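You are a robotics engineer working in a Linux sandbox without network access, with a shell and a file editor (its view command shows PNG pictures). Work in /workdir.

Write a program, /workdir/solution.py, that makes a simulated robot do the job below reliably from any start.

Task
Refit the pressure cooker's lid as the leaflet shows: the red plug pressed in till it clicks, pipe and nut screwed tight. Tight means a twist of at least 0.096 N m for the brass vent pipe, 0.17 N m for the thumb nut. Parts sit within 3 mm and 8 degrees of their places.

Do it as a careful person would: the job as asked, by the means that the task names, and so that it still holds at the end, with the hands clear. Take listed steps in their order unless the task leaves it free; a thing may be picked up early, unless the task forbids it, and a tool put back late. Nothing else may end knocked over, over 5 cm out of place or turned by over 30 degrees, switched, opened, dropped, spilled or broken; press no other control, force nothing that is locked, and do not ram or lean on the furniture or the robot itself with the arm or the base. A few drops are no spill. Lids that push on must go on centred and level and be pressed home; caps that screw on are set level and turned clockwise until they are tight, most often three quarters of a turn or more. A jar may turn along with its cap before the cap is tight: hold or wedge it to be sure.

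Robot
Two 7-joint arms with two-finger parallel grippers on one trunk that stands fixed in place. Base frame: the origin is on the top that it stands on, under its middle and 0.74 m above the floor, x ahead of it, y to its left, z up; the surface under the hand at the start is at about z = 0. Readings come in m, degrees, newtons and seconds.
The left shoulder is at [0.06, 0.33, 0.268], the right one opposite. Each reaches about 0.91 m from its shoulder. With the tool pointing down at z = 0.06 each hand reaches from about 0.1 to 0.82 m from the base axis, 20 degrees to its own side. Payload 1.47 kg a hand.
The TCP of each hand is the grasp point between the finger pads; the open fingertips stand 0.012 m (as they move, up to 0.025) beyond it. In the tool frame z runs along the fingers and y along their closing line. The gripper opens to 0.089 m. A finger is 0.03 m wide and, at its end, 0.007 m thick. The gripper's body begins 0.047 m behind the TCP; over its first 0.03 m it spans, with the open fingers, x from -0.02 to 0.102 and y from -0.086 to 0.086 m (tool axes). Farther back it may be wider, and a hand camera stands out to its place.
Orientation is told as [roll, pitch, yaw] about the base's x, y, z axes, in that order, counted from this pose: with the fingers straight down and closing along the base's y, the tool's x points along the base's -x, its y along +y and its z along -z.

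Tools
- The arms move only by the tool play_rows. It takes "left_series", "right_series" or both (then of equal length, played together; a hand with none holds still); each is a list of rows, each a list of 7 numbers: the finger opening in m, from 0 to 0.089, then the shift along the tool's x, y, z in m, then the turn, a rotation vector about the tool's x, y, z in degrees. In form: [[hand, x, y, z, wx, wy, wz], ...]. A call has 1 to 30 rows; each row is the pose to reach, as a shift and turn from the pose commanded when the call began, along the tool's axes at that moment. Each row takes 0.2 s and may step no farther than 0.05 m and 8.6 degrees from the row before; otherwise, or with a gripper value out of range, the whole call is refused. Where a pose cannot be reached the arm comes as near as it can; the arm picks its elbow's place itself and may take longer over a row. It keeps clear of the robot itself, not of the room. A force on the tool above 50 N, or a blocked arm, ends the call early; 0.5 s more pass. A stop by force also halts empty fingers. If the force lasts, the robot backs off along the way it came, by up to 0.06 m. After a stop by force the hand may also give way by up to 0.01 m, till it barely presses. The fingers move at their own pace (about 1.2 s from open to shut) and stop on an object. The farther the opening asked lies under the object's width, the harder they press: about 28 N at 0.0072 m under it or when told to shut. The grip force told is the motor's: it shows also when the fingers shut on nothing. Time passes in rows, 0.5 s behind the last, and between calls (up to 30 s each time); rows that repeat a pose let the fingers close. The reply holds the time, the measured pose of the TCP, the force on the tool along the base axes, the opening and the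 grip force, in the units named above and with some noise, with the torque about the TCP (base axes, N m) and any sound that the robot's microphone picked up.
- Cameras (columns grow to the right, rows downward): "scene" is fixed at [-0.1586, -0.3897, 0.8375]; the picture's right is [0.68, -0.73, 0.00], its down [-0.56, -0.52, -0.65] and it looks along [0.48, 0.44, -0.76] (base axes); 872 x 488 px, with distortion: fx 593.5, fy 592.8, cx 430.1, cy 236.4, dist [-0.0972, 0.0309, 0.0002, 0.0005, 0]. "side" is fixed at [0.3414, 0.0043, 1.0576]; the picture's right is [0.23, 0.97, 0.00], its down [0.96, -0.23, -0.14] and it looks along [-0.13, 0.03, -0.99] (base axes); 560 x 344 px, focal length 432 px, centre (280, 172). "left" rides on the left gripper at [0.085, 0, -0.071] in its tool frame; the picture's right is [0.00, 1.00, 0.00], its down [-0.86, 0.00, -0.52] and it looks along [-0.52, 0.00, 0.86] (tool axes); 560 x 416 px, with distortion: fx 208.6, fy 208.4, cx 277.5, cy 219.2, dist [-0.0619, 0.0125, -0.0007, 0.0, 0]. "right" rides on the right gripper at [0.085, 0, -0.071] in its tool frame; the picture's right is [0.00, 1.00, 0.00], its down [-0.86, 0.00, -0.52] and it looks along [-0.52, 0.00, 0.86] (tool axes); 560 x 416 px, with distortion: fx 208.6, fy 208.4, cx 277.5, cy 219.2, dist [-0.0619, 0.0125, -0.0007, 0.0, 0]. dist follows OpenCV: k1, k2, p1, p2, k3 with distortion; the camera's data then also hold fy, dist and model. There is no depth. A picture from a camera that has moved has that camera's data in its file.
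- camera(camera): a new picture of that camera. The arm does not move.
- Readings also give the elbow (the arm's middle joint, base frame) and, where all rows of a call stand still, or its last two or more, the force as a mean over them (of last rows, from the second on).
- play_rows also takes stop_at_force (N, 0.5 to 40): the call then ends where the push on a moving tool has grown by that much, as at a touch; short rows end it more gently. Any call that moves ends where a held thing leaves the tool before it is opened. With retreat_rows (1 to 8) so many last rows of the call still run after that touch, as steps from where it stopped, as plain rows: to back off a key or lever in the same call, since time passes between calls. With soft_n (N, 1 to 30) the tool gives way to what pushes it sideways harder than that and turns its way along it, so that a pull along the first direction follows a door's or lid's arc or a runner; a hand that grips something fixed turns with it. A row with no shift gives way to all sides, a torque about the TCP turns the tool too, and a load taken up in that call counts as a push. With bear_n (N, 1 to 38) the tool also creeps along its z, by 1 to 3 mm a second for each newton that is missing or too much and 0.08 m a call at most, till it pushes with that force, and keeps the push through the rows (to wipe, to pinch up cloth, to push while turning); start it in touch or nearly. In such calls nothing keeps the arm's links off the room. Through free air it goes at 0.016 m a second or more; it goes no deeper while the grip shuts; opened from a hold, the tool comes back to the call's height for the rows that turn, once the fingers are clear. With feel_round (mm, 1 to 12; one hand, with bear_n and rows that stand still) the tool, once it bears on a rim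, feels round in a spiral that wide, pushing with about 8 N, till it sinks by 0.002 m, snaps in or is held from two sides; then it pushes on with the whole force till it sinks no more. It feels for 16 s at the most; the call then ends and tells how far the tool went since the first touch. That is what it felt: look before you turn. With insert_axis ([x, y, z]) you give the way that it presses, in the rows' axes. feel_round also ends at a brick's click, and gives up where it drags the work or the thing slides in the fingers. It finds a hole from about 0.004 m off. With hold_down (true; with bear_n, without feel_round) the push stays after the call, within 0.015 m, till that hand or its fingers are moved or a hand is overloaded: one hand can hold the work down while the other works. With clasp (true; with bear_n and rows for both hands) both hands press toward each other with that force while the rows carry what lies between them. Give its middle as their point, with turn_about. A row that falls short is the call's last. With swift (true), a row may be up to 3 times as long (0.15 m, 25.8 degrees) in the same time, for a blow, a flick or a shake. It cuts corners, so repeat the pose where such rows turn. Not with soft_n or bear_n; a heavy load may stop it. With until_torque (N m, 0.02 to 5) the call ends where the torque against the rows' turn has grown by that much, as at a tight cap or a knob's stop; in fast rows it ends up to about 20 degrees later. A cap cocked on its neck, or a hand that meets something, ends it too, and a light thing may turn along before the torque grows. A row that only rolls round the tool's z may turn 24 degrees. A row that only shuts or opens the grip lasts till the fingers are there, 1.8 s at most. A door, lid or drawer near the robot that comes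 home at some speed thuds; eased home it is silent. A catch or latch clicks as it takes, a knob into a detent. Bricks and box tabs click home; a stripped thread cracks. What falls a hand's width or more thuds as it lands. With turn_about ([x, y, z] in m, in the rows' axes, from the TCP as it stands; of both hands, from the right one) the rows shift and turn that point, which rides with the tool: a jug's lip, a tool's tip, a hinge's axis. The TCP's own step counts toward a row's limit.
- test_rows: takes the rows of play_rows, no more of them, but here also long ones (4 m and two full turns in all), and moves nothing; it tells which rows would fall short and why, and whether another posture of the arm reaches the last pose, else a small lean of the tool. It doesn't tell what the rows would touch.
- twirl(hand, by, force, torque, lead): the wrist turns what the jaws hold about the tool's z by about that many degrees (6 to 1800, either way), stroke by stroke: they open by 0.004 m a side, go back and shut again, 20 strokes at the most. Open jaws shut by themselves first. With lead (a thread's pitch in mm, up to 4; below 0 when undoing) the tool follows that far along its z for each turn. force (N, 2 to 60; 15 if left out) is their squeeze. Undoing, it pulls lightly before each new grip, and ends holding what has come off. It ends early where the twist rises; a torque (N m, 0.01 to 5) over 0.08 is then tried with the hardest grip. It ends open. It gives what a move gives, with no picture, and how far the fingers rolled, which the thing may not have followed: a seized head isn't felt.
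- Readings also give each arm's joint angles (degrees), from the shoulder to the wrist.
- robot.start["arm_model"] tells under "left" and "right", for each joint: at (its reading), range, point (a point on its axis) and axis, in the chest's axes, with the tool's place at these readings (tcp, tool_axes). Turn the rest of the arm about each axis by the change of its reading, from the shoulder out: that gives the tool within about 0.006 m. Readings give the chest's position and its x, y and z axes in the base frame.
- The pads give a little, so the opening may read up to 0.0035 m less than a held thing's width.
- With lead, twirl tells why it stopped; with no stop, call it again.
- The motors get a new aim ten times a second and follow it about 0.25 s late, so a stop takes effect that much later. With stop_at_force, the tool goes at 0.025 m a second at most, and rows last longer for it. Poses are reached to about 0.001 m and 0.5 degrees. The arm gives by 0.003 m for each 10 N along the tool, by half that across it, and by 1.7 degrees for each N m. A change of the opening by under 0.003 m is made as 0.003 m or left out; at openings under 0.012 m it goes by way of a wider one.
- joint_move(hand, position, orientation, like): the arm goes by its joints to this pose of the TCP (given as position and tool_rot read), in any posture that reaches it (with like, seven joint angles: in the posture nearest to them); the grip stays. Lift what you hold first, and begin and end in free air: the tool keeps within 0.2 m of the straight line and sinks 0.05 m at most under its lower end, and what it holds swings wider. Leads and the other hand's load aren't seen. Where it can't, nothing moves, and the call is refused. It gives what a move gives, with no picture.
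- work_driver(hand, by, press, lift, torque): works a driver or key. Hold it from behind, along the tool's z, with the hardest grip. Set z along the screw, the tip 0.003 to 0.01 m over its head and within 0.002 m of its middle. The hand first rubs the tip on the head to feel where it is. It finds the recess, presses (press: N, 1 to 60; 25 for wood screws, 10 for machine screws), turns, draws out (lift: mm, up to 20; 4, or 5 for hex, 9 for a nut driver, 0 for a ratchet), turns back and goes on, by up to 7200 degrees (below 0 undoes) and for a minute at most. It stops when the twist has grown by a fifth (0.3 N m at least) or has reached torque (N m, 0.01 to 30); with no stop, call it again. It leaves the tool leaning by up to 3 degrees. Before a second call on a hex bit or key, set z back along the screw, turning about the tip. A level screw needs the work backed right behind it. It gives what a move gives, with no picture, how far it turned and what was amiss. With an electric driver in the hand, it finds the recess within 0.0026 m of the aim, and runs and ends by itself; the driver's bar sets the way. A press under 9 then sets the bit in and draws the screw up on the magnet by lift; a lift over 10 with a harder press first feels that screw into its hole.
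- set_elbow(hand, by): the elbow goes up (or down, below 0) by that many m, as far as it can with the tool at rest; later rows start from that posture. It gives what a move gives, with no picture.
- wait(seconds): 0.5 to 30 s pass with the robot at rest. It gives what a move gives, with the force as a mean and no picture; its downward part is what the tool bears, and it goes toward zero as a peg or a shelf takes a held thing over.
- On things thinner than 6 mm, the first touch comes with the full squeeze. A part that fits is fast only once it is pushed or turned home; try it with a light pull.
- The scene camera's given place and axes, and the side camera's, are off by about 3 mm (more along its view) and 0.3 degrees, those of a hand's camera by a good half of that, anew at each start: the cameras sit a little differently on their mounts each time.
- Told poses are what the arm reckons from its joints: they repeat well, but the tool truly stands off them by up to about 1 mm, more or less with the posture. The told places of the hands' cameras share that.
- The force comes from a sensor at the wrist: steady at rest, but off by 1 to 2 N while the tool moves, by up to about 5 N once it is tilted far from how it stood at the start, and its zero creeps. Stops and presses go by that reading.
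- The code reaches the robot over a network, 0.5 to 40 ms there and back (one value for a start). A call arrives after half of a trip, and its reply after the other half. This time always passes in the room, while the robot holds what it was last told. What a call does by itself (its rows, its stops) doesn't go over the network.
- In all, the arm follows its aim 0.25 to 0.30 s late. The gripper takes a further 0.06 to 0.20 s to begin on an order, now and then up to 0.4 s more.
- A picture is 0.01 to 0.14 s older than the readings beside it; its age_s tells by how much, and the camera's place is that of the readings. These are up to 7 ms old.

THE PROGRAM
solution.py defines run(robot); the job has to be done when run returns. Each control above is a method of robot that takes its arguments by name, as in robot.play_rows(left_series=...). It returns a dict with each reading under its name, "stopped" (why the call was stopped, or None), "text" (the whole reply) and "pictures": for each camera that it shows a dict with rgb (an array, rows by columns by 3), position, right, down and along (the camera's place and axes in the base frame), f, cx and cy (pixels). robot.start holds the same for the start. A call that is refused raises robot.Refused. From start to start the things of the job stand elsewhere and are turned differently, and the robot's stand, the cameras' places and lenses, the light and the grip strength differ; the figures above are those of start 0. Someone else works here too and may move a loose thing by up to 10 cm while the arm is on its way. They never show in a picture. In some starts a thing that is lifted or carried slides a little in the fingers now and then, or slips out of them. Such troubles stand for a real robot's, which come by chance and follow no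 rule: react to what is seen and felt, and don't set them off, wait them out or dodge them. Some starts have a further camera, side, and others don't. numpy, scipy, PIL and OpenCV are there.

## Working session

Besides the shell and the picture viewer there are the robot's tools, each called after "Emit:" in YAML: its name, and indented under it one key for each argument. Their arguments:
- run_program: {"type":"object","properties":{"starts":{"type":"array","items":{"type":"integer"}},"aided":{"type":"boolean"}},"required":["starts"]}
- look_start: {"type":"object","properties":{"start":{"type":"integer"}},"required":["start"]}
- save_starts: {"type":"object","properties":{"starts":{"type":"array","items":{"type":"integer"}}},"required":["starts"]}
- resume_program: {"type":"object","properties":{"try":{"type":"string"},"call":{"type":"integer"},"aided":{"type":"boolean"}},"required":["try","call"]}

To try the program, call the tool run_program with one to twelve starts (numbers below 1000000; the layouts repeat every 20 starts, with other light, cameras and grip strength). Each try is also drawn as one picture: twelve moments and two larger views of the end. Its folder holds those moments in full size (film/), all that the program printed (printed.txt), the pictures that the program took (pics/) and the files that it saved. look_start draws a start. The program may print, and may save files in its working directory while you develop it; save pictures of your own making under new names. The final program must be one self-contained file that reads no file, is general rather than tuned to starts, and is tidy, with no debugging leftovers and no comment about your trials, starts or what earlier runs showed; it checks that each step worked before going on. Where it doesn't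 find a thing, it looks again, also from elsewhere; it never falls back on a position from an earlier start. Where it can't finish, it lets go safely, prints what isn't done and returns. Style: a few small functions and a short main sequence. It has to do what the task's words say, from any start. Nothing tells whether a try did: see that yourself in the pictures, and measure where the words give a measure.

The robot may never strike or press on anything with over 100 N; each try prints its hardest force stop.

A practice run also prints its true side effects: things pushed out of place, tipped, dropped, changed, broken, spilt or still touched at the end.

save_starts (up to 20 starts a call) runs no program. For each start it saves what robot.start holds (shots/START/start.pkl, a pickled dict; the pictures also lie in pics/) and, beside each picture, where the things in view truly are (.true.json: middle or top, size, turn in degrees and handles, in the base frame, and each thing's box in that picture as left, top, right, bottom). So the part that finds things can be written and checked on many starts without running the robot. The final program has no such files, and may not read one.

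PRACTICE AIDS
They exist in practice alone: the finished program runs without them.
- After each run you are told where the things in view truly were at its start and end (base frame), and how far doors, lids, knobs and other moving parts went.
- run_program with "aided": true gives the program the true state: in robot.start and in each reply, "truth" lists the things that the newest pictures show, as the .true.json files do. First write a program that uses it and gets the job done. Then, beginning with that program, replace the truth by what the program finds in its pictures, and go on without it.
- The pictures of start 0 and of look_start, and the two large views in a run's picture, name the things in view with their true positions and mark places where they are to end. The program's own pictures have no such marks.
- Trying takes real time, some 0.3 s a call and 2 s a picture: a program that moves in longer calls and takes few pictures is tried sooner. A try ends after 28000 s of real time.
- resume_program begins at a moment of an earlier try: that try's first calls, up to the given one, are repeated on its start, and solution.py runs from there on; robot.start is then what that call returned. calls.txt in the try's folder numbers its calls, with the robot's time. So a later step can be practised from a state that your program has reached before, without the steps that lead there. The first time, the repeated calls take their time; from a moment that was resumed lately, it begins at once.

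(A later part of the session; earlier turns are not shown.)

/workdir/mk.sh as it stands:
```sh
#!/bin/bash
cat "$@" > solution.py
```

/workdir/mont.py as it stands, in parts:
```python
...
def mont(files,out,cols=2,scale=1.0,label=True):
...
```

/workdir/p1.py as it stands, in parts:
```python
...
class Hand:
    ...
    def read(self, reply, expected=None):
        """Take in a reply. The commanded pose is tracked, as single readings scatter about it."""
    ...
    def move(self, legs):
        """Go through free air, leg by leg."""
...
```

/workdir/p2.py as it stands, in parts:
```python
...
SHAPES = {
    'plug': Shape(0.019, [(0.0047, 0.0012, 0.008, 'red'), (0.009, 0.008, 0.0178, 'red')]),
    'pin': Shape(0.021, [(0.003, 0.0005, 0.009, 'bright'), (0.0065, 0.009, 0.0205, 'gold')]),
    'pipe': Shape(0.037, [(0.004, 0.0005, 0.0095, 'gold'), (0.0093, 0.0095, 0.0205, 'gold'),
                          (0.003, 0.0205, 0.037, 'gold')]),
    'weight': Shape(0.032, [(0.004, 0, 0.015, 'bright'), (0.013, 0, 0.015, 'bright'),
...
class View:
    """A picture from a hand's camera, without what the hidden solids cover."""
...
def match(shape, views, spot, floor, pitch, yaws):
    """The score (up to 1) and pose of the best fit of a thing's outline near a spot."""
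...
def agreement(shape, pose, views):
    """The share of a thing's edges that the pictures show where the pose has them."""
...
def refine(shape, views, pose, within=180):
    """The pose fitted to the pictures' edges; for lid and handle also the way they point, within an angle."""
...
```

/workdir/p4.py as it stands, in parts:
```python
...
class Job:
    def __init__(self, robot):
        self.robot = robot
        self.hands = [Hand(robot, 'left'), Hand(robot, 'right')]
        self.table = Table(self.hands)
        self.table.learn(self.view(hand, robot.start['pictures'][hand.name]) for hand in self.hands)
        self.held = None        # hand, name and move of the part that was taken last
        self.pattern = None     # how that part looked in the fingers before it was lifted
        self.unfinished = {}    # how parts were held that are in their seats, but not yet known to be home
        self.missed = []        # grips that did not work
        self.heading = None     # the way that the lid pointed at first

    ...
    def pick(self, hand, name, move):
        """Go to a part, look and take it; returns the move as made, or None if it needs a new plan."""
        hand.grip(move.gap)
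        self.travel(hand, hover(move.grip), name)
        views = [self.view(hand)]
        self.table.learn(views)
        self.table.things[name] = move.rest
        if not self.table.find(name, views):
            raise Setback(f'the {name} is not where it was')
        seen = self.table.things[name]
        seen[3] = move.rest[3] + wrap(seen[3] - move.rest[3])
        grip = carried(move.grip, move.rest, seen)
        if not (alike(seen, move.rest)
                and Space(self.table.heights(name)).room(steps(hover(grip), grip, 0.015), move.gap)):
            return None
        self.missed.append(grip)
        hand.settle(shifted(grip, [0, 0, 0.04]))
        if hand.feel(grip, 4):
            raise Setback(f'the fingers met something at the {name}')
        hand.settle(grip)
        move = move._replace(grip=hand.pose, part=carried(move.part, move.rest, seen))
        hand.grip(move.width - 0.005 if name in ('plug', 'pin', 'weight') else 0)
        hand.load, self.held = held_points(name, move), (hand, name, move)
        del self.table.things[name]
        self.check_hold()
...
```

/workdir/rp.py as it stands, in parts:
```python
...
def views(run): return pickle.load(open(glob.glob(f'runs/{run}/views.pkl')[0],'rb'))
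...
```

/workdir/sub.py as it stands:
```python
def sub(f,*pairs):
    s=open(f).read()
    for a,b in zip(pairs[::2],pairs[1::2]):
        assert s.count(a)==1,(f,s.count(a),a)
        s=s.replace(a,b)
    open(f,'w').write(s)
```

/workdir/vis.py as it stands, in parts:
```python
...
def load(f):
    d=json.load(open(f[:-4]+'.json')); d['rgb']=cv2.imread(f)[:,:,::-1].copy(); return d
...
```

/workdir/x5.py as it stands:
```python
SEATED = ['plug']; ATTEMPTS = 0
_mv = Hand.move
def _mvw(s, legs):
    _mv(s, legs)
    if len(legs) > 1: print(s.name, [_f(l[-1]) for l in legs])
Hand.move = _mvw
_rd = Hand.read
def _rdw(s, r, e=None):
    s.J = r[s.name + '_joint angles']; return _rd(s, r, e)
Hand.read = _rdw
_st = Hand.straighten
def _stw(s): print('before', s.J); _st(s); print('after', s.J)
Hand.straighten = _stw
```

Emit:
run_program:
  starts: [125,128,130,131,132,134,137,139,126,133,136,138]

```text
start 125: the program ran to its end; ended at 809 s after 518 calls; force stops 0; side effects: none; picture: runs/049_start125/film.png
truly, at the start (base frame, m): small cooker lid middle [0.339, 0.082, 0.03], turned 83.0 degrees; yellow pressure pin middle [0.07, 0.121, 0.011], turned 139.0 degrees; valve weight middle [0.179, 0.094, 0.016], turned 166.0 degrees; black lid handle middle [0.231, -0.146, 0.008], turned 104.0 degrees; red safety plug middle [0.294, 0.41, 0.01], turned -139.0 degrees; brass vent pipe middle [0.161, 0.285, 0.01], turned -86.0 degrees; thumb nut middle [0.396, -0.127, 0.007], turned 51.0 degrees; leaflet middle [0.578, 0.047, 0.133], turned -93.0 degrees; valve board middle [0.23, 0.32, 0.009], turned -90.0 degrees
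truly, at the end (base frame, m): small cooker lid middle [0.334, 0.084, 0.03], turned 80.0 degrees; yellow pressure pin middle [0.298, 0.054, 0.038], turned 103.0 degrees; valve weight middle [0.335, 0.084, 0.066], turned -177.0 degrees; black lid handle middle [0.354, 0.196, 0.038], turned 79.0 degrees; red safety plug middle [0.358, 0.043, 0.038], turned 160.0 degrees; brass vent pipe middle [0.334, 0.084, 0.047], turned -35.0 degrees; thumb nut middle [0.347, 0.153, 0.053], turned 163.0 degrees
The lid is refitted.

start 128: the program ran to its end; ended at 936 s after 613 calls; force stops 0; side effects: none; picture: runs/049_start128/film.png
truly, at the start (base frame, m): small cooker lid middle [0.381, -0.095, 0.03], turned 79.0 degrees; yellow pressure pin middle [0.35, 0.05, 0.011], turned 33.0 degrees; valve weight middle [0.227, 0.349, 0.016], turned -58.0 degrees; black lid handle middle [0.059, -0.111, 0.008], turned 14.0 degrees; red safety plug middle [0.436, 0.086, 0.01], turned -2.0 degrees; brass vent pipe middle [0.434, 0.173, 0.01], turned -152.0 degrees; thumb nut middle [0.454, -0.273, 0.007], turned -111.0 degrees; valve board middle [0.28, 0.22, 0.009], turned -90.0 degrees; leaflet middle [0.606, -0.061, 0.133], turned -90.0 degrees
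truly, at the end (base frame, m): small cooker lid middle [0.38, -0.094, 0.03], turned 77.0 degrees; yellow pressure pin middle [0.342, -0.122, 0.038], turned 42.0 degrees; valve weight middle [0.38, -0.093, 0.066], turned -99.0 degrees; black lid handle middle [0.404, 0.017, 0.038], turned 77.0 degrees; red safety plug middle [0.401, -0.136, 0.038], turned -27.0 degrees; brass vent pipe middle [0.38, -0.094, 0.047], turned 121.0 degrees; thumb nut middle [0.395, -0.026, 0.053], turned 32.0 degrees
Setback: the pin is not in the fingers
The lid is refitted.

start 130: the program ran to its end; ended at 2649 s after 2091 calls; force stops 0; side effects: none; picture: runs/049_start130/film.png
truly, at the start (base frame, m): small cooker lid middle [0.422, 0.068, 0.03], turned 95.0 degrees; yellow pressure pin middle [0.418, 0.236, 0.011], turned -15.0 degrees; valve weight middle [0.185, 0.304, 0.016], turned 83.0 degrees; black lid handle middle [0.388, -0.151, 0.008], turned 104.0 degrees; red safety plug middle [0.276, 0.111, 0.01], turned -72.0 degrees; brass vent pipe middle [0.409, 0.359, 0.01], turned 128.0 degrees; thumb nut middle [0.464, -0.144, 0.007], turned -5.0 degrees; valve board middle [0.28, 0.32, 0.009], turned -90.0 degrees; leaflet middle [0.636, 0.033, 0.133], turned -90.0 degrees
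truly, at the end (base frame, m): small cooker lid middle [0.423, 0.067, 0.03], turned 94.0 degrees; yellow pressure pin middle [0.396, 0.029, 0.038], turned -54.0 degrees; valve weight middle [0.317, 0.099, 0.016], turned -78.0 degrees; black lid handle middle [0.388, -0.151, 0.008], turned 104.0 degrees; red safety plug middle [0.455, 0.033, 0.038], turned -66.0 degrees; brass vent pipe middle [0.423, 0.067, 0.047], turned -83.0 degrees; thumb nut middle [0.464, -0.144, 0.007], turned -5.0 degrees
Setback: the pipe is not in the fingers
Setback: stopped in row 2 (left hand): the held thing left the tool; the commanded pose is now the measured one
Setback: the weight is not where it was
Setback: the weight is not where it was
Setback: the weight is not where it was
Setback: the weight is not where it was
Setback: the weight is not where it was
Setback: the weight is not where it was
Setback: the weight is not where it was
Setback: the weight is not where it was
Setback: the weight is not where it was
Setback: the weight is not where it was
Setback: no good grip on the weight
Setback: the weight is not where it was
Setback: the weight is not where it was
Setback: the weight is not where it was
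Setback: no good grip on the weight
Setback: the weight is not where it was
Setback: the weight is not where it was
Setback: the weight is not where it was
Not done: weight, handle, nut.

start 131: the program ran to its end; ended at 1019 s after 697 calls; force stops 0; side effects: none; picture: runs/049_start131/film.png
truly, at the start (base frame, m): small cooker lid middle [0.324, 0.031, 0.03], turned -87.0 degrees; yellow pressure pin middle [0.162, 0.354, 0.011], turned 180.0 degrees; valve weight middle [0.316, 0.259, 0.016], turned -37.0 degrees; black lid handle middle [0.161, -0.145, 0.008], turned -173.0 degrees; red safety plug middle [0.318, 0.156, 0.01], turned 21.0 degrees; brass vent pipe middle [0.112, 0.13, 0.01], turned -91.0 degrees; thumb nut middle [0.372, -0.155, 0.007], turned 133.0 degrees; leaflet middle [0.566, -0.046, 0.133], turned -95.0 degrees; valve board middle [0.23, 0.32, 0.009], turned -90.0 degrees
truly, at the end (base frame, m): small cooker lid middle [0.326, 0.03, 0.03], turned -89.0 degrees; yellow pressure pin middle [0.355, 0.067, 0.038], turned -137.0 degrees; valve weight middle [0.327, 0.03, 0.066], turned -16.0 degrees; black lid handle middle [0.329, -0.083, 0.038], turned -89.0 degrees; red safety plug middle [0.295, 0.066, 0.038], turned 60.0 degrees; brass vent pipe middle [0.326, 0.03, 0.047], turned 128.0 degrees; thumb nut middle [0.328, -0.04, 0.053], turned -29.0 degrees
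Setback: stopped in row 2 (left hand): the held thing left the tool; the commanded pose is now the measured one
The lid is refitted.

start 132: the program ran to its end; ended at 905 s after 601 calls; force stops 0; side effects: none; picture: runs/049_start132/film.png
truly, at the start (base frame, m): small cooker lid middle [0.253, 0.078, 0.03], turned -88.0 degrees; yellow pressure pin middle [0.339, 0.211, 0.011], turned -26.0 degrees; valve weight middle [0.278, 0.217, 0.016], turned -157.0 degrees; black lid handle middle [0.126, -0.112, 0.008], turned -16.0 degrees; red safety plug middle [0.298, 0.267, 0.01], turned -7.0 degrees; brass vent pipe middle [0.244, 0.339, 0.01], turned -32.0 degrees; thumb nut middle [0.253, -0.063, 0.007], turned 161.0 degrees; leaflet middle [0.478, 0.068, 0.133], turned -94.0 degrees; valve board middle [0.18, 0.32, 0.009], turned -90.0 degrees
truly, at the end (base frame, m): small cooker lid middle [0.256, 0.081, 0.03], turned -89.0 degrees; yellow pressure pin middle [0.285, 0.117, 0.038], turned -28.0 degrees; valve weight middle [0.257, 0.081, 0.066], turned -168.0 degrees; black lid handle middle [0.258, -0.032, 0.038], turned -89.0 degrees; red safety plug middle [0.226, 0.117, 0.038], turned -122.0 degrees; brass vent pipe middle [0.256, 0.081, 0.047], turned 16.0 degrees; thumb nut middle [0.257, 0.011, 0.053], turned -67.0 degrees
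Setback: the nut is not in the fingers
The lid is refitted.

start 134: the program ran to its end; ended at 755 s after 492 calls; force stops 0; side effects: none; picture: runs/049_start134/film.png
truly, at the start (base frame, m): small cooker lid middle [0.391, 0.033, 0.03], turned -67.0 degrees; yellow pressure pin middle [0.241, 0.094, 0.011], turned -166.0 degrees; valve weight middle [0.172, 0.051, 0.016], turned 144.0 degrees; black lid handle middle [0.351, -0.296, 0.008], turned -165.0 degrees; red safety plug middle [0.221, 0.053, 0.01], turned -107.0 degrees; brass vent pipe middle [0.447, 0.19, 0.01], turned 99.0 degrees; thumb nut middle [0.328, -0.196, 0.007], turned 92.0 degrees; valve board middle [0.28, 0.27, 0.009], turned -90.0 degrees; leaflet middle [0.625, 0.008, 0.133], turned -91.0 degrees
truly, at the end (base frame, m): small cooker lid middle [0.395, 0.032, 0.03], turned -68.0 degrees; yellow pressure pin middle [0.409, 0.076, 0.038], turned -158.0 degrees; valve weight middle [0.395, 0.032, 0.066], turned 177.0 degrees; black lid handle middle [0.438, -0.073, 0.038], turned -68.0 degrees; red safety plug middle [0.353, 0.054, 0.038], turned -123.0 degrees; brass vent pipe middle [0.395, 0.032, 0.047], turned 131.0 degrees; thumb nut middle [0.421, -0.033, 0.053], turned -171.0 degrees
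The lid is refitted.

start 137: the program ran to its end; ended at 906 s after 623 calls; force stops 0; side effects: none; picture: runs/049_start137/film.png
truly, at the start (base frame, m): small cooker lid middle [0.332, 0.088, 0.03], turned 81.0 degrees; yellow pressure pin middle [0.358, 0.397, 0.011], turned -91.0 degrees; valve weight middle [0.477, 0.135, 0.016], turned -8.0 degrees; black lid handle middle [0.243, -0.177, 0.008], turned 13.0 degrees; red safety plug middle [0.337, 0.221, 0.01], turned 25.0 degrees; brass vent pipe middle [0.194, 0.4, 0.01], turned -158.0 degrees; thumb nut middle [0.379, -0.122, 0.007], turned -105.0 degrees; valve board middle [0.28, 0.42, 0.009], turned -90.0 degrees; leaflet middle [0.62, 0.085, 0.133], turned -89.0 degrees
truly, at the end (base frame, m): small cooker lid middle [0.336, 0.088, 0.03], turned 79.0 degrees; yellow pressure pin middle [0.3, 0.058, 0.038], turned -157.0 degrees; valve weight middle [0.337, 0.088, 0.066], turned 39.0 degrees; black lid handle middle [0.357, 0.199, 0.038], turned 79.0 degrees; red safety plug middle [0.358, 0.046, 0.038], turned -12.0 degrees; brass vent pipe middle [0.336, 0.088, 0.047], turned 111.0 degrees; thumb nut middle [0.349, 0.156, 0.053], turned 11.0 degrees; valve board middle [0.28, 0.42, 0.009], turned -90.0 degrees
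Setback: the plug is not in the fingers
The lid is refitted.

start 139: the program ran to its end; ended at 765 s after 496 calls; force stops 0; side effects: none; picture: runs/049_start139/film.png
truly, at the start (base frame, m): small cooker lid middle [0.35, 0.021, 0.03], turned 172.0 degrees; yellow pressure pin middle [0.181, -0.06, 0.011], turned -51.0 degrees; valve weight middle [0.382, 0.176, 0.016], turned 8.0 degrees; black lid handle middle [0.294, -0.197, 0.008], turned -60.0 degrees; red safety plug middle [0.37, 0.343, 0.01], turned -50.0 degrees; brass vent pipe middle [0.195, 0.144, 0.01], turned 4.0 degrees; thumb nut middle [0.382, -0.293, 0.007], turned 37.0 degrees; leaflet middle [0.627, -0.04, 0.133], turned -91.0 degrees; valve board middle [0.28, 0.27, 0.009], turned -90.0 degrees
truly, at the end (base frame, m): small cooker lid middle [0.35, 0.021, 0.03], turned 166.0 degrees; yellow pressure pin middle [0.377, -0.017, 0.038], turned -71.0 degrees; valve weight middle [0.35, 0.021, 0.066], turned -9.0 degrees; black lid handle middle [0.24, 0.048, 0.038], turned 166.0 degrees; red safety plug middle [0.392, 0.041, 0.038], turned -98.0 degrees; brass vent pipe middle [0.35, 0.021, 0.047], turned 141.0 degrees; thumb nut middle [0.282, 0.038, 0.053], turned -176.0 degrees
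The lid is refitted.

start 126: the program ran to its end; ended at 1062 s after 737 calls; force stops 0; side effects: none; picture: runs/049_start126/film.png
truly, at the start (base frame, m): small cooker lid middle [0.175, -0.117, 0.03], turned -178.0 degrees; yellow pressure pin middle [0.458, 0.066, 0.011], turned 92.0 degrees; valve weight middle [0.134, 0.027, 0.016], turned -178.0 degrees; black lid handle middle [0.369, -0.182, 0.008], turned -146.0 degrees; red safety plug middle [0.311, -0.044, 0.01], turned 12.0 degrees; brass vent pipe middle [0.284, 0.351, 0.01], turned -168.0 degrees; thumb nut middle [0.415, -0.062, 0.007], turned 9.0 degrees; leaflet middle [0.618, -0.061, 0.133], turned -92.0 degrees; valve board middle [0.28, 0.22, 0.009], turned -90.0 degrees
truly, at the end (base frame, m): small cooker lid middle [0.173, -0.122, 0.03], turned -180.0 degrees; yellow pressure pin middle [0.21, -0.151, 0.038], turned 60.0 degrees; valve weight middle [0.174, -0.122, 0.066], turned 111.0 degrees; black lid handle middle [0.06, -0.124, 0.038], turned -179.0 degrees; red safety plug middle [0.209, -0.092, 0.038], turned 2.0 degrees; brass vent pipe middle [0.173, -0.122, 0.047], turned 122.0 degrees; thumb nut middle [0.103, -0.123, 0.053], turned 169.0 degrees
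Setback: stopped in row 1 (left hand): the held thing left the tool; the commanded pose is now the measured one
Setback: the nut is upside down
The lid is refitted.

start 133: the program ran to its end; ended at 920 s after 612 calls; force stops 0; side effects: none; picture: runs/049_start133/film.png
truly, at the start (base frame, m): small cooker lid middle [0.226, -0.117, 0.03], turned -74.0 degrees; yellow pressure pin middle [0.266, 0.059, 0.011], turned -176.0 degrees; valve weight middle [0.311, 0.277, 0.016], turned -14.0 degrees; black lid handle middle [-0.01, -0.187, 0.008], turned -107.0 degrees; red safety plug middle [0.114, 0.127, 0.01], turned -97.0 degrees; brass vent pipe middle [0.286, 0.168, 0.01], turned -20.0 degrees; thumb nut middle [0.374, -0.104, 0.007], turned 7.0 degrees; leaflet middle [0.527, -0.014, 0.133], turned -91.0 degrees; valve board middle [0.18, 0.27, 0.009], turned -90.0 degrees
truly, at the end (base frame, m): small cooker lid middle [0.232, -0.119, 0.03], turned -78.0 degrees; yellow pressure pin middle [0.253, -0.077, 0.038], turned -179.0 degrees; valve weight middle [0.232, -0.119, 0.066], turned -70.0 degrees; black lid handle middle [0.257, -0.229, 0.038], turned -77.0 degrees; red safety plug middle [0.195, -0.09, 0.038], turned -129.0 degrees; brass vent pipe middle [0.232, -0.119, 0.047], turned 151.0 degrees; thumb nut middle [0.247, -0.187, 0.053], turned 81.0 degrees
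The lid is refitted.

start 136: the program ran to its end; ended at 841 s after 552 calls; force stops 0; side effects: none; picture: runs/049_start136/film.png
truly, at the start (base frame, m): small cooker lid middle [0.266, -0.019, 0.03], turned -101.0 degrees; yellow pressure pin middle [0.442, 0.013, 0.011], turned 69.0 degrees; valve weight middle [0.316, 0.31, 0.016], turned -19.0 degrees; black lid handle middle [0.268, -0.257, 0.008], turned 179.0 degrees; red safety plug middle [0.241, -0.158, 0.01], turned 146.0 degrees; brass vent pipe middle [0.168, 0.128, 0.01], turned 154.0 degrees; thumb nut middle [0.408, -0.146, 0.007], turned -11.0 degrees; valve board middle [0.23, 0.22, 0.009], turned -90.0 degrees; leaflet middle [0.584, -0.05, 0.133], turned -90.0 degrees
truly, at the end (base frame, m): small cooker lid middle [0.268, -0.02, 0.03], turned -104.0 degrees; yellow pressure pin middle [0.305, 0.008, 0.038], turned 80.0 degrees; valve weight middle [0.268, -0.02, 0.066], turned -79.0 degrees; black lid handle middle [0.241, -0.13, 0.038], turned -104.0 degrees; red safety plug middle [0.247, 0.022, 0.038], turned 160.0 degrees; brass vent pipe middle [0.268, -0.02, 0.047], turned -93.0 degrees; thumb nut middle [0.251, -0.088, 0.053], turned 96.0 degrees
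The lid is refitted.

start 138: the program ran to its end; ended at 1662 s after 1188 calls; force stops 0; side effects: none; picture: runs/049_start138/film.png
truly, at the start (base frame, m): small cooker lid middle [0.395, 0.123, 0.03], turned -71.0 degrees; yellow pressure pin middle [0.109, 0.249, 0.011], turned -74.0 degrees; valve weight middle [0.384, 0.329, 0.016], turned -51.0 degrees; black lid handle middle [0.387, -0.239, 0.008], turned -106.0 degrees; red safety plug middle [0.185, 0.27, 0.01], turned -28.0 degrees; brass vent pipe middle [0.206, 0.144, 0.01], turned 138.0 degrees; thumb nut middle [0.22, 0.007, 0.007], turned -89.0 degrees; leaflet middle [0.634, 0.1, 0.133], turned -90.0 degrees; valve board middle [0.28, 0.37, 0.009], turned -90.0 degrees
truly, at the end (base frame, m): small cooker lid middle [0.399, 0.125, 0.03], turned -73.0 degrees; yellow pressure pin middle [0.418, 0.167, 0.038], turned -99.0 degrees; valve weight middle [0.4, 0.124, 0.066], turned -88.0 degrees; black lid handle middle [0.433, 0.016, 0.038], turned -72.0 degrees; red safety plug middle [0.36, 0.15, 0.038], turned -113.0 degrees; brass vent pipe middle [0.399, 0.125, 0.047], turned -37.0 degrees; thumb nut middle [0.419, 0.058, 0.053], turned -32.0 degrees; valve board middle [0.28, 0.37, 0.009], turned -90.0 degrees
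Setback: the left hand fell short
Setback: stopped in row 2 (left hand): the held thing left the tool; the commanded pose is now the measured one
Setback: stopped in row 2 (left hand): the held thing left the tool; the commanded pose is now the measured one
Setback: stopped in row 2 (right hand): the held thing left the tool; the commanded pose is now the measured one
Setback: stopped in row 6 (right hand): the held thing left the tool; the commanded pose is now the measured one
Setback: the nut is upside down
Setback: stopped in row 13 (right hand): the held thing left the tool; the commanded pose is now the measured one
Setback: stopped in row 1 (right hand): the held thing left the tool; the commanded pose is now the measured one
Setback: stopped in row 2 (right hand): the held thing left the tool; the commanded pose is now the measured one
The lid is refitted.
```

```bash
cd /workdir; ls runs/049_start130 runs/049_start130/film; ls runs/049_start130/pics | wc -l; ls runs/049_start130/pics | grep png | sed -n '30,110p' | tr '\n' ' '; cat runs/049_start130/pics/$(ls runs/049_start130/pics | grep json | tail -1) | head -c 900; cat mont.py
```

```text
runs/049_start130:
calls.txt
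film
film.png
pics
printed.txt
solution.py

runs/049_start130/film:
00_0s.png
01_52s.png
02_151s.png
03_235s.png
04_363s.png
05_692s.png
06_853s.png
07_1189s.png
08_1462s.png
09_1805s.png
10_2467s.png
11_2649s.png
588
1076_right.png 1080_right.png 1084_right.png 1089_right.png 1093_right.png 1097_right.png 1105_left.png 1109_left.png 1113_left.png 1117_left.png 112_left.png 1130_right.png 1145_left.png 1158_left.png 1168_left.png 116_left.png 1172_left.png 1176_left.png 1180_left.png 1188_right.png 1192_right.png 1196_right.png 1200_right.png 1217_left.png 1226_left.png 1238_left.png 1248_left.png 1252_left.png 1256_left.png 1260_left.png 1267_right.png 1271_right.png 1275_right.png 1280_right.png 1297_left.png 1306_left.png 1318_left.png 1327_left.png 1339_left.png 1348_left.png 1352_left.png 1356_left.png 1361_left.png 1369_right.png 136_left.png 1373_right.png 1377_right.png 1381_right.png 1397_left.png 1406_left.png 1418_left.png 1427_left.png 1439_left.png 1449_left.png 145_left.png 1462_left.png 1471_left.png 1483_left.png 1492_left.png 1502_left.png 1506_left.png 1510_left.png 1514_left.png 1522_right.png 1526_right.png 1530_right.png 1534_right.png 153_left.png 1551_left.png 1560_left.png 1564_left.png 1568_left.png 1572_left.png 157_left.png 1581_right.png 1585_right.png 1589_right.png 1593_right.png 1609_left.png 1619_left.png 1631_left.png {"position": [0.1896, -0.1952, 0.3308], "right": [0.2976, 0.9547, -0.0035], "down": [0.8192, -0.2535, 0.5144], "along": [0.4902, -0.156, -0.8575], "f": 208.6, "cx": 277.5, "cy": 219.2, "fy": 208.4, "dist": [-0.0619, 0.0125, -0.0007, 0.0, 0], "model": "radial", "age_s": 0.029}import sys,cv2,numpy as np
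def mont(files,out,cols=2,scale=1.0,label=True):
    ims=[cv2.imread(f) if isinstance(f,str) else f for f in files]
    ims=[cv2.resize(i,None,fx=scale,fy=scale,interpolation=cv2.INTER_AREA if scale<1 else cv2.INTER_CUBIC) for i in ims]
    h=max(i.shape[0] for i in ims); w=max(i.shape[1] for i in ims)
    rows=(len(ims)+cols-1)//cols
    M=np.zeros((rows*h,cols*w,3),np.uint8)
    for k,i in enumerate(ims):
        if label and isinstance(files[k],str): cv2.putText(i,files[k][-34:],(3,12),0,0.4,(0,255,255),1)
        M[k//cols*h:k//cols*h+i.shape[0],k%cols*w:k%cols*w+i.shape[1]]=i
    cv2.imwrite(out,M)
if __name__=='__main__':
    mont(sys.argv[4:],sys.argv[1],int(sys.argv[2]),float(sys.argv[3]))
```

View /workdir/runs/049_start130/film.png

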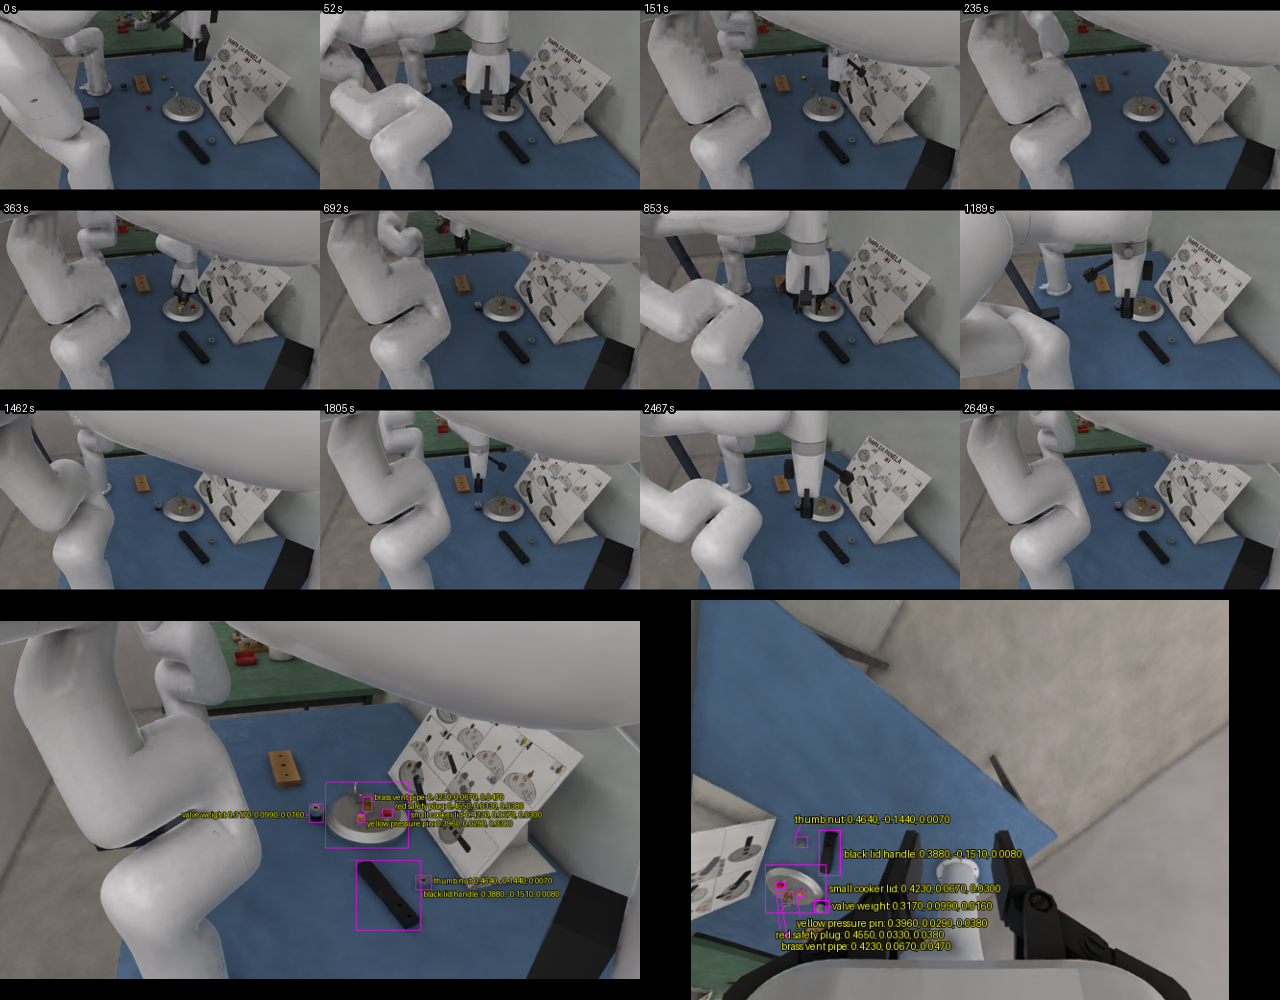

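```bash
cd /workdir && ls runs/049_start130/pics | grep png | sort -n | awk -F_ '$1>400 && $1<720' | tr '\n' ' '; python3 - <<'E'
import json,glob,numpy as np,cv2
from mont import mont
fs=sorted(glob.glob('runs/049_start130/pics/*.png'),key=lambda f:int(f.split('/')[-1].split('_')[0]))
ims=[]
for f in fs:
    n=int(f.split('/')[-1].split('_')[0]); j=json.load(open(f[:-3]+'json'))
    if n>430 and j['position'][2]<0.25:
        print(n,j['position'],end='; ')
        if len(ims)<9:
            p=(np.array([.317,.099,.016])-j['position'])@np.array([j['right'],j['down'],j['along']]).T
            u,v=int(j['cx']+j['f']*p[0]/p[2]),int(j['cy']+j['f']*p[1]/p[2])
            im=cv2.copyMakeBorder(cv2.imread(f),100,100,100,100,0)[v+30:v+170,u+30:u+170].copy()
            im=cv2.resize(im,None,fx=2.6,fy=2.6,interpolation=cv2.INTER_CUBIC); cv2.putText(im,str(n),(3,14),0,.5,(0,255,255)); ims.append(im)
mont(ims,'v/a.png',3)
E
```

```text
415_left.png 442_left.png 451_left.png 464_left.png 468_left.png 473_left.png 477_left.png 485_right.png 489_right.png 493_right.png 498_right.png 502_right.png 506_right.png 510_right.png 514_right.png 523_left.png 527_left.png 531_left.png 535_left.png 552_right.png 563_left.png 567_left.png 571_left.png 575_left.png 583_right.png 587_right.png 591_right.png 596_right.png 600_right.png 604_right.png 608_right.png 612_right.png 621_left.png 625_left.png 629_left.png 633_left.png 649_right.png 659_left.png 663_left.png 667_left.png 671_left.png 679_right.png 683_right.png 687_right.png 691_right.png 695_right.png 699_right.png 703_right.png 707_right.png 716_left.png 442 [0.2995, -0.0093, 0.1847]; 451 [0.3001, -0.0093, 0.1099]; 552 [0.2334, 0.0983, 0.1819]; 649 [0.2336, 0.0983, 0.1809]; 737 [0.0664, 0.7705, 0.1861]; 796 [0.2336, 0.1007, 0.181]; 805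 [0.4031, 0.0768, 0.1863]; 817 [0.2326, 0.0985, 0.1818]; 877 [0.2338, 0.1009, 0.1818]; 936 [0.2332, 0.1, 0.1824]; 945 [0.3941, 0.0573, 0.1855]; 957 [0.2326, 0.0988, 0.1816]; 1016 [0.2331, 0.1002, 0.1814]; 1025 [0.4024, 0.0777, 0.1858]; 1039 [0.2313, 0.0989, 0.1811]; 1130 [0.2327, 0.0992, 0.1825]; 1145 [0.3797, 0.0395, 0.1867]; 1158 [0.2343, 0.0992, 0.1809]; 1217 [0.2334, 0.0993, 0.1821]; 1226 [0.4022, 0.079, 0.1858]; 1238 [0.2328, 0.0981, 0.1808]; 1297 [0.2337, 0.1002, 0.1815]; 1306 [0.4019, 0.0772, 0.1861]; 1318 [0.2322, 0.0989, 0.182]; 1327 [0.4016, 0.0777, 0.1861]; 1339 [0.2331, 0.0986, 0.1812]; 1397 [0.2334, 0.0999, 0.181]; 1406 [0.3941, 0.0569, 0.1864]; 1418 [0.233, 0.0993, 0.1811]; 1427 [0.4024, 0.0786, 0.1855]; 1439 [0.2331, 0.0997, 0.1806]; 1449 [0.4028, 0.0765, 0.1862]; 1462 [0.2322, 0.0983, 0.181]; 1471 [0.394, 0.058, 0.1862]; 1483 [0.2327, 0.0993, 0.1813]; 1492 [0.4028, 0.0772, 0.1859]; 1551 [0.2344, 0.0997, 0.1809]; 1609 [0.2334, 0.0999, 0.1812]; 1619 [0.4024, 0.0783, 0.1859]; 1631 [0.234, 0.0985, 0.1814]; 1689 [0.2347, 0.1, 0.1821]; 1698 [0.4027, 0.0777, 0.1858]; 1710 [0.2328, 0.0986, 0.1819]; 1769 [0.2335, 0.1003, 0.1816]; 1778 [0.4029, 0.0781, 0.1863]; 1790 [0.2335, 0.099, 0.1812]; 1799 [0.4027, 0.0781, 0.1861]; 1812 [0.2335, 0.101, 0.1811]; 1822 [0.4026, 0.0779, 0.1856]; 1835 [0.2336, 0.101, 0.1813]; 1844 [0.3938, 0.0563, 0.1862]; 1856 [0.2328, 0.0985, 0.1815]; 1865 [0.402, 0.0785, 0.1856]; 1923 [0.2338, 0.0994, 0.1825]; 1982 [0.234, 0.0999, 0.1818]; 2041 [0.2331, 0.1008, 0.1812]; 2050 [0.4022, 0.0767, 0.186]; 2062 [0.2334, 0.0994, 0.1813]; 2071 [0.4021, 0.077, 0.1856]; 2083 [0.2325, 0.0989, 0.1816]; 
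```

View /workdir/v/a.png

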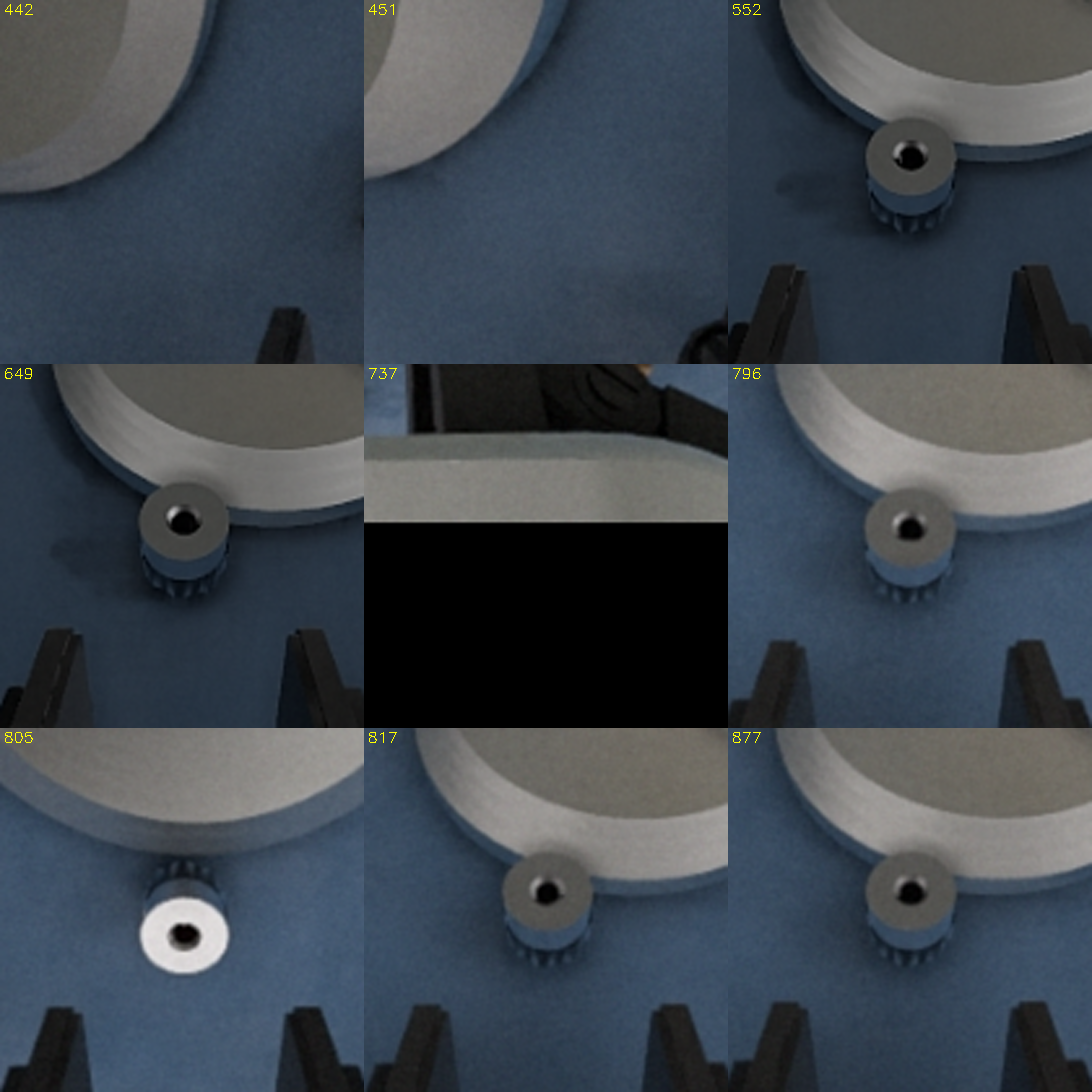

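```bash
cd /workdir && cat > t51.py <<'E'
exec(open('rp.py').read())
import json
def load(run,n):
    f=glob.glob(f'runs/{run}/pics/{n:03d}_*.png')[0]; j=json.load(open(f[:-3]+'json'))
    j={k:(np.array(v) if isinstance(v,list) else v) for k,v in j.items()}
    j['rgb']=cv2.imread(f)[...,::-1].copy(); return View(j,np.zeros(6))
def table(shape,views,spot,floor=0):
    out=[]
    for pitch,yaws in shape.attitudes:
        sc,pose=match(shape,views,spot,floor,pitch,np.array(yaws))
        p=refine(shape,views[:3],pose); ag=agreement(shape,p,views[:3])
        out.append('%d: m%.2f a%.2f =%.2f (%.0f %.0f)'%(pitch,sc,ag,.6*sc+.4*ag,*(p[:2]*1e3)))
    return ' | '.join(out)
if __name__=='__main__':
    R='049_start130'; W=SHAPES['weight']; spot=np.array([.317,.099])
    for n in (552,649,796,805,817,877,936,945,957): print(n,table(W,[load(R,n)],spot))
    for ns in ((468,473,477,464),(485,489,493,498),(502,506,510,514),(523,527,531,535),(805,817),(552,473,477)):
        print(ns,table(W,[load(R,n) for n in ns],spot))
E
python3 t51.py
```

```text
552 0: m0.46 a0.46 =0.46 (322 99) | 90: m0.38 a0.40 =0.39 (328 101) | 90: m0.33 a0.41 =0.36 (327 99) | 180: m0.46 a0.55 =0.50 (318 99)
649 0: m0.46 a0.44 =0.45 (322 100) | 90: m0.37 a0.43 =0.40 (328 102) | 90: m0.33 a0.40 =0.35 (327 99) | 180: m0.45 a0.58 =0.50 (318 99)
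796 0: m0.51 a0.42 =0.48 (320 99) | 90: m0.41 a0.46 =0.43 (325 101) | 90: m0.34 a0.41 =0.37 (324 100) | 180: m0.43 a0.48 =0.45 (316 99)
805 0: m0.16 a0.41 =0.26 (321 98) | 90: m0.36 a0.37 =0.36 (310 98) | 90: m0.40 a0.39 =0.40 (311 103) | 180: m0.67 a0.45 =0.58 (315 100)
817 0: m0.51 a0.46 =0.49 (319 99) | 90: m0.40 a0.44 =0.42 (325 101) | 90: m0.34 a0.43 =0.38 (325 100) | 180: m0.44 a0.51 =0.47 (316 100)
877 0: m0.52 a0.45 =0.49 (319 99) | 90: m0.40 a0.49 =0.43 (325 101) | 90: m0.34 a0.42 =0.37 (325 98) | 180: m0.44 a0.52 =0.47 (316 100)
936 0: m0.52 a0.44 =0.49 (319 100) | 90: m0.41 a0.42 =0.41 (325 101) | 90: m0.34 a0.42 =0.37 (324 100) | 180: m0.44 a0.53 =0.47 (315 99)
945 0: m0.20 a0.42 =0.29 (321 99) | 90: m0.38 a0.38 =0.38 (308 104) | 90: m0.43 a0.42 =0.43 (311 106) | 180: m0.67 a0.56 =0.63 (317 99)
957 0: m0.52 a0.44 =0.49 (319 100) | 90: m0.41 a0.41 =0.41 (326 101) | 90: m0.34 a0.41 =0.37 (326 100) | 180: m0.43 a0.48 =0.45 (316 100)
(468, 473, 477, 464) 0: m0.21 a0.39 =0.28 (319 103) | 90: m0.30 a0.45 =0.36 (320 89) | 90: m0.23 a0.49 =0.33 (319 97) | 180: m0.52 a0.59 =0.55 (319 100)
(485, 489, 493, 498) 0: m0.24 a0.43 =0.32 (322 90) | 90: m0.24 a0.38 =0.30 (324 117) | 90: m0.28 a0.39 =0.32 (321 112) | 180: m0.48 a0.56 =0.51 (319 100)
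(502, 506, 510, 514) 0: m0.30 a0.43 =0.35 (324 92) | 90: m0.24 a0.38 =0.29 (331 93) | 90: m0.24 a0.45 =0.33 (320 107) | 180: m0.50 a0.61 =0.54 (319 99)
(523, 527, 531, 535) 0: m0.36 a0.37 =0.37 (321 101) | 90: m0.32 a0.41 =0.36 (322 104) | 90: m0.29 a0.44 =0.35 (318 99) | 180: m0.55 a0.54 =0.54 (318 100)
(805, 817) 0: m0.32 a0.37 =0.34 (320 99) | 90: m0.31 a0.42 =0.35 (317 101) | 90: m0.28 a0.37 =0.31 (315 103) | 180: m0.54 a0.51 =0.53 (316 98)
(552, 473, 477) 0: m0.18 a0.38 =0.26 (314 101) | 90: m0.30 a0.41 =0.34 (323 89) | 90: m0.22 a0.32 =0.26 (309 87) | 180: m0.45 a0.63 =0.52 (318 100)
```

```bash
cd /workdir && python3 - <<'E'
from sub import sub
sub('p4.py', '''        self.table.things[name] = move.rest
''', '''        self.table.things[name] = move.rest
        self.missed.append(move.grip)
''', '''        self.missed.append(grip)
''', '''        self.missed[-1] = grip
''', '''# grips that did not work
''', '''# grips that did not work, or from whose side the part was not made out
''')
E
grep -n "missed" p4.py; echo "SEATED = ['plug','pin','pipe']; ATTEMPTS = 5" > x5.py; ./mk.sh p1.py p2.py p3.py p4.py dbg.py x4.py x5.py; python3 -c "import solution"; sed -n '452,462p' runs/049_start130/calls.txt
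```

```text
19:        self.missed = []        # grips that did not work, or from whose side the part was not made out
129:                         if not any(alike(move.grip, grip) for grip in self.missed)]
148:        self.missed.append(move.grip)
157:        self.missed[-1] = grip
167:        self.missed.pop()
452 590.3 s wait
453 590.3 s camera
454 600.4 s test_rows
455 602.2 s play_rows
456 603.2 s wait
457 603.2 s camera
458 603.2 s test_rows
459 606.4 s play_rows
460 607.4 s wait
461 607.4 s camera
462 607.5 s test_rows
```

Emit:
resume_program:
  try: "049_start130"
  call: 461

```text
start 130: the program ran to its end; ended at 1472 s after 604 calls; force stops 0; side effects: none; picture: runs/050_start130/film.png
truly, at the start (base frame, m): small cooker lid middle [0.422, 0.068, 0.03], turned 95.0 degrees; yellow pressure pin middle [0.418, 0.236, 0.011], turned -15.0 degrees; valve weight middle [0.185, 0.304, 0.016], turned 83.0 degrees; black lid handle middle [0.388, -0.151, 0.008], turned 104.0 degrees; red safety plug middle [0.276, 0.111, 0.01], turned -72.0 degrees; brass vent pipe middle [0.409, 0.359, 0.01], turned 128.0 degrees; thumb nut middle [0.464, -0.144, 0.007], turned -5.0 degrees; valve board middle [0.28, 0.32, 0.009], turned -90.0 degrees; leaflet middle [0.636, 0.033, 0.133], turned -90.0 degrees
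truly, at the end (base frame, m): small cooker lid middle [0.42, 0.068, 0.03], turned 93.0 degrees; yellow pressure pin middle [0.393, 0.031, 0.038], turned -56.0 degrees; valve weight middle [0.42, 0.069, 0.066], turned -141.0 degrees; black lid handle middle [0.413, 0.182, 0.038], turned 94.0 degrees; red safety plug middle [0.452, 0.034, 0.038], turned -67.0 degrees; brass vent pipe middle [0.42, 0.068, 0.047], turned -85.0 degrees; thumb nut middle [0.417, 0.138, 0.053], turned 103.0 degrees
Setback: the weight is not where it was
Setback: stopped in row 1 (left hand): the held thing left the tool; the commanded pose is now the measured one
Setback: stopped in row 1 (left hand): the held thing left the tool; the commanded pose is now the measured one
The lid is refitted.
END calls 601 tests 115 t 1472 real 1270 cpu 73
```

```bash
cd /workdir && ./mk.sh p1.py p2.py p3.py p4.py && python3 -c "import solution" && diff solution.py bak8/solution.py; awk 'length>120' solution.py | wc -l; mkdir -p bak9 && cp p?.py solution.py bak9/; grep "weight\|tighten" runs/050_start130/log.txt | cut -c1-150 | head -24
```

```text
1051c1051
<         self.missed = []        # grips that did not work, or from whose side the part was not made out
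---
>         self.missed = []        # grips that did not work
1180d1179
<         self.missed.append(move.grip)
1189c1188
<         self.missed[-1] = grip
---
>         self.missed.append(grip)
0
c65 t697 find weight dict -> True [65.5 685.1 16.0 0.0 0]  [0.46, 0.0, 0.0, 0.0, 0.53, 0.37, 0.3, 0.0, 0.4, 0.0, 0.0, 0.0, 0.3, 0.0, 0.39, 0.0, 0.4, 0
c71 t721 plan weight False -> (L Move(grip[65.5 672.6 40.0 270.0 0] w29/43 goal[250.0 60.0 16.0 -54.9 0] 0)) 
c77 t726 find weight list -> False None  [0.0, 0.35, 0.0, 0.0, 0.0, 0.0, 0.0, 0.0, 0.0, 0.0, 0.0, 0.0, 0.0, 0.39, 0.35, 0.0, 0.0, 0.0, 0.0, 0.0, 0.0, 
c77 t726 SETBACK the weight is not where it was (None, None)
c118 t778 find weight dict -> True [317.6 99.8 16.0 0.0 180]  [0.3, 0.26, 0.0, 0.0, 0.47, 0.35, 0.27, 0.29, 0.0, 0.0, 0.25, 0.0, 0.32, 0.0, 0.51, 0.0,
c127 t792 plan weight False -> (L Move(grip[303.7 99.8 28.6 180.0 55] w29/43 goal[400.0 330.0 18.0 90.0 105] 0)) 
c134 t802 find weight list -> True [319.6 99.0 16.0 0.0 0]  [0.49, 0.0, 0.51, 0.34, 0.0, 0.0, 0.52, 0.34, 0.0, 0.0, 0.0, 0.27, 0.35, 0.0, 0.0, 0.0, 0.
c134 t802 pick L weight -> None w 0.0429
c136 t802 plan weight False -> (L Move(grip[319.6 99.0 40.0 165.0 0] w29/43 goal[423.1 66.9 66.0 -20.9 0] 0)) 
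c143 t810 find weight list -> True [316.6 98.0 16.0 0.0 180]  [0.58, 0.0, 0.0, 0.0, 0.31, 0.0, 0.0, 0.0, 0.3, 0.0, 0.0, 0.57, 0.0, 0.0, 0.0, 0.57, 0.3
c143 t810 pick L weight -> None w 0.0429
c153 t820 plan weight False -> (L Move(grip[309.7 102.0 28.0 150.0 0] w29/43 goal[250.0 60.0 16.0 65.1 180] 0)) 
c160 t829 find weight list -> True [317.9 98.1 16.0 0.0 180]  [0.66]
c166 t838 pick L weight -> Move(grip[311.0 102.1 27.7 149.9 0] w29/43 goal[250.0 60.0 16.0 65.1 180] 0) w 0.0299
c176 t846 plan weight False -> (L Move(grip[255.8 72.6 28.6 65.1 55] w29/43 goal[250.0 120.0 18.0 42.1 105] 0)) 
c184 t857 find weight list -> True [249.8 59.5 16.0 65.1 180]  [0.61]
c190 t866 pick L weight -> Move(grip[255.5 72.0 28.5 65.4 55] w29/43 goal[250.0 120.0 18.0 42.1 105] 0) w 0.0296
c235 t922 find weight dict -> True [246.5 72.3 16.0 0.0 180]  [0.26, 0.0, 0.0, 0.0, 0.48, 0.37, 0.25, 0.27, 0.0, 0.56, 0.0, 0.0, 0.56, 0.29, 0.0, 0.0,
c240 t937 plan weight False -> (L Move(grip[248.9 85.9 28.6 80.0 55] w29/43 goal[250.0 120.0 18.0 42.1 105] 0)) 
c247 t945 find weight list -> True [244.9 70.7 16.0 80.0 180]  [0.64]
c257 t958 pick L weight -> Move(grip[247.0 84.4 28.7 80.0 55] w29/43 goal[250.0 120.0 18.0 42.1 105] 0) w 0.0299
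c267 t967 plan weight False -> (L Move(grip[261.3 130.2 27.7 42.1 59] w29/43 goal[250.0 60.0 16.0 35.1 0] 0)) 
c274 t974 find weight list -> True [245.1 116.4 14.3 42.2 90]  [0.73]
c281 t984 pick L weight -> Move(grip[256.3 126.3 28.0 43.1 59] w29/43 goal[250.0 60.0 16.0 35.1 0] 0) w 0.0255
```

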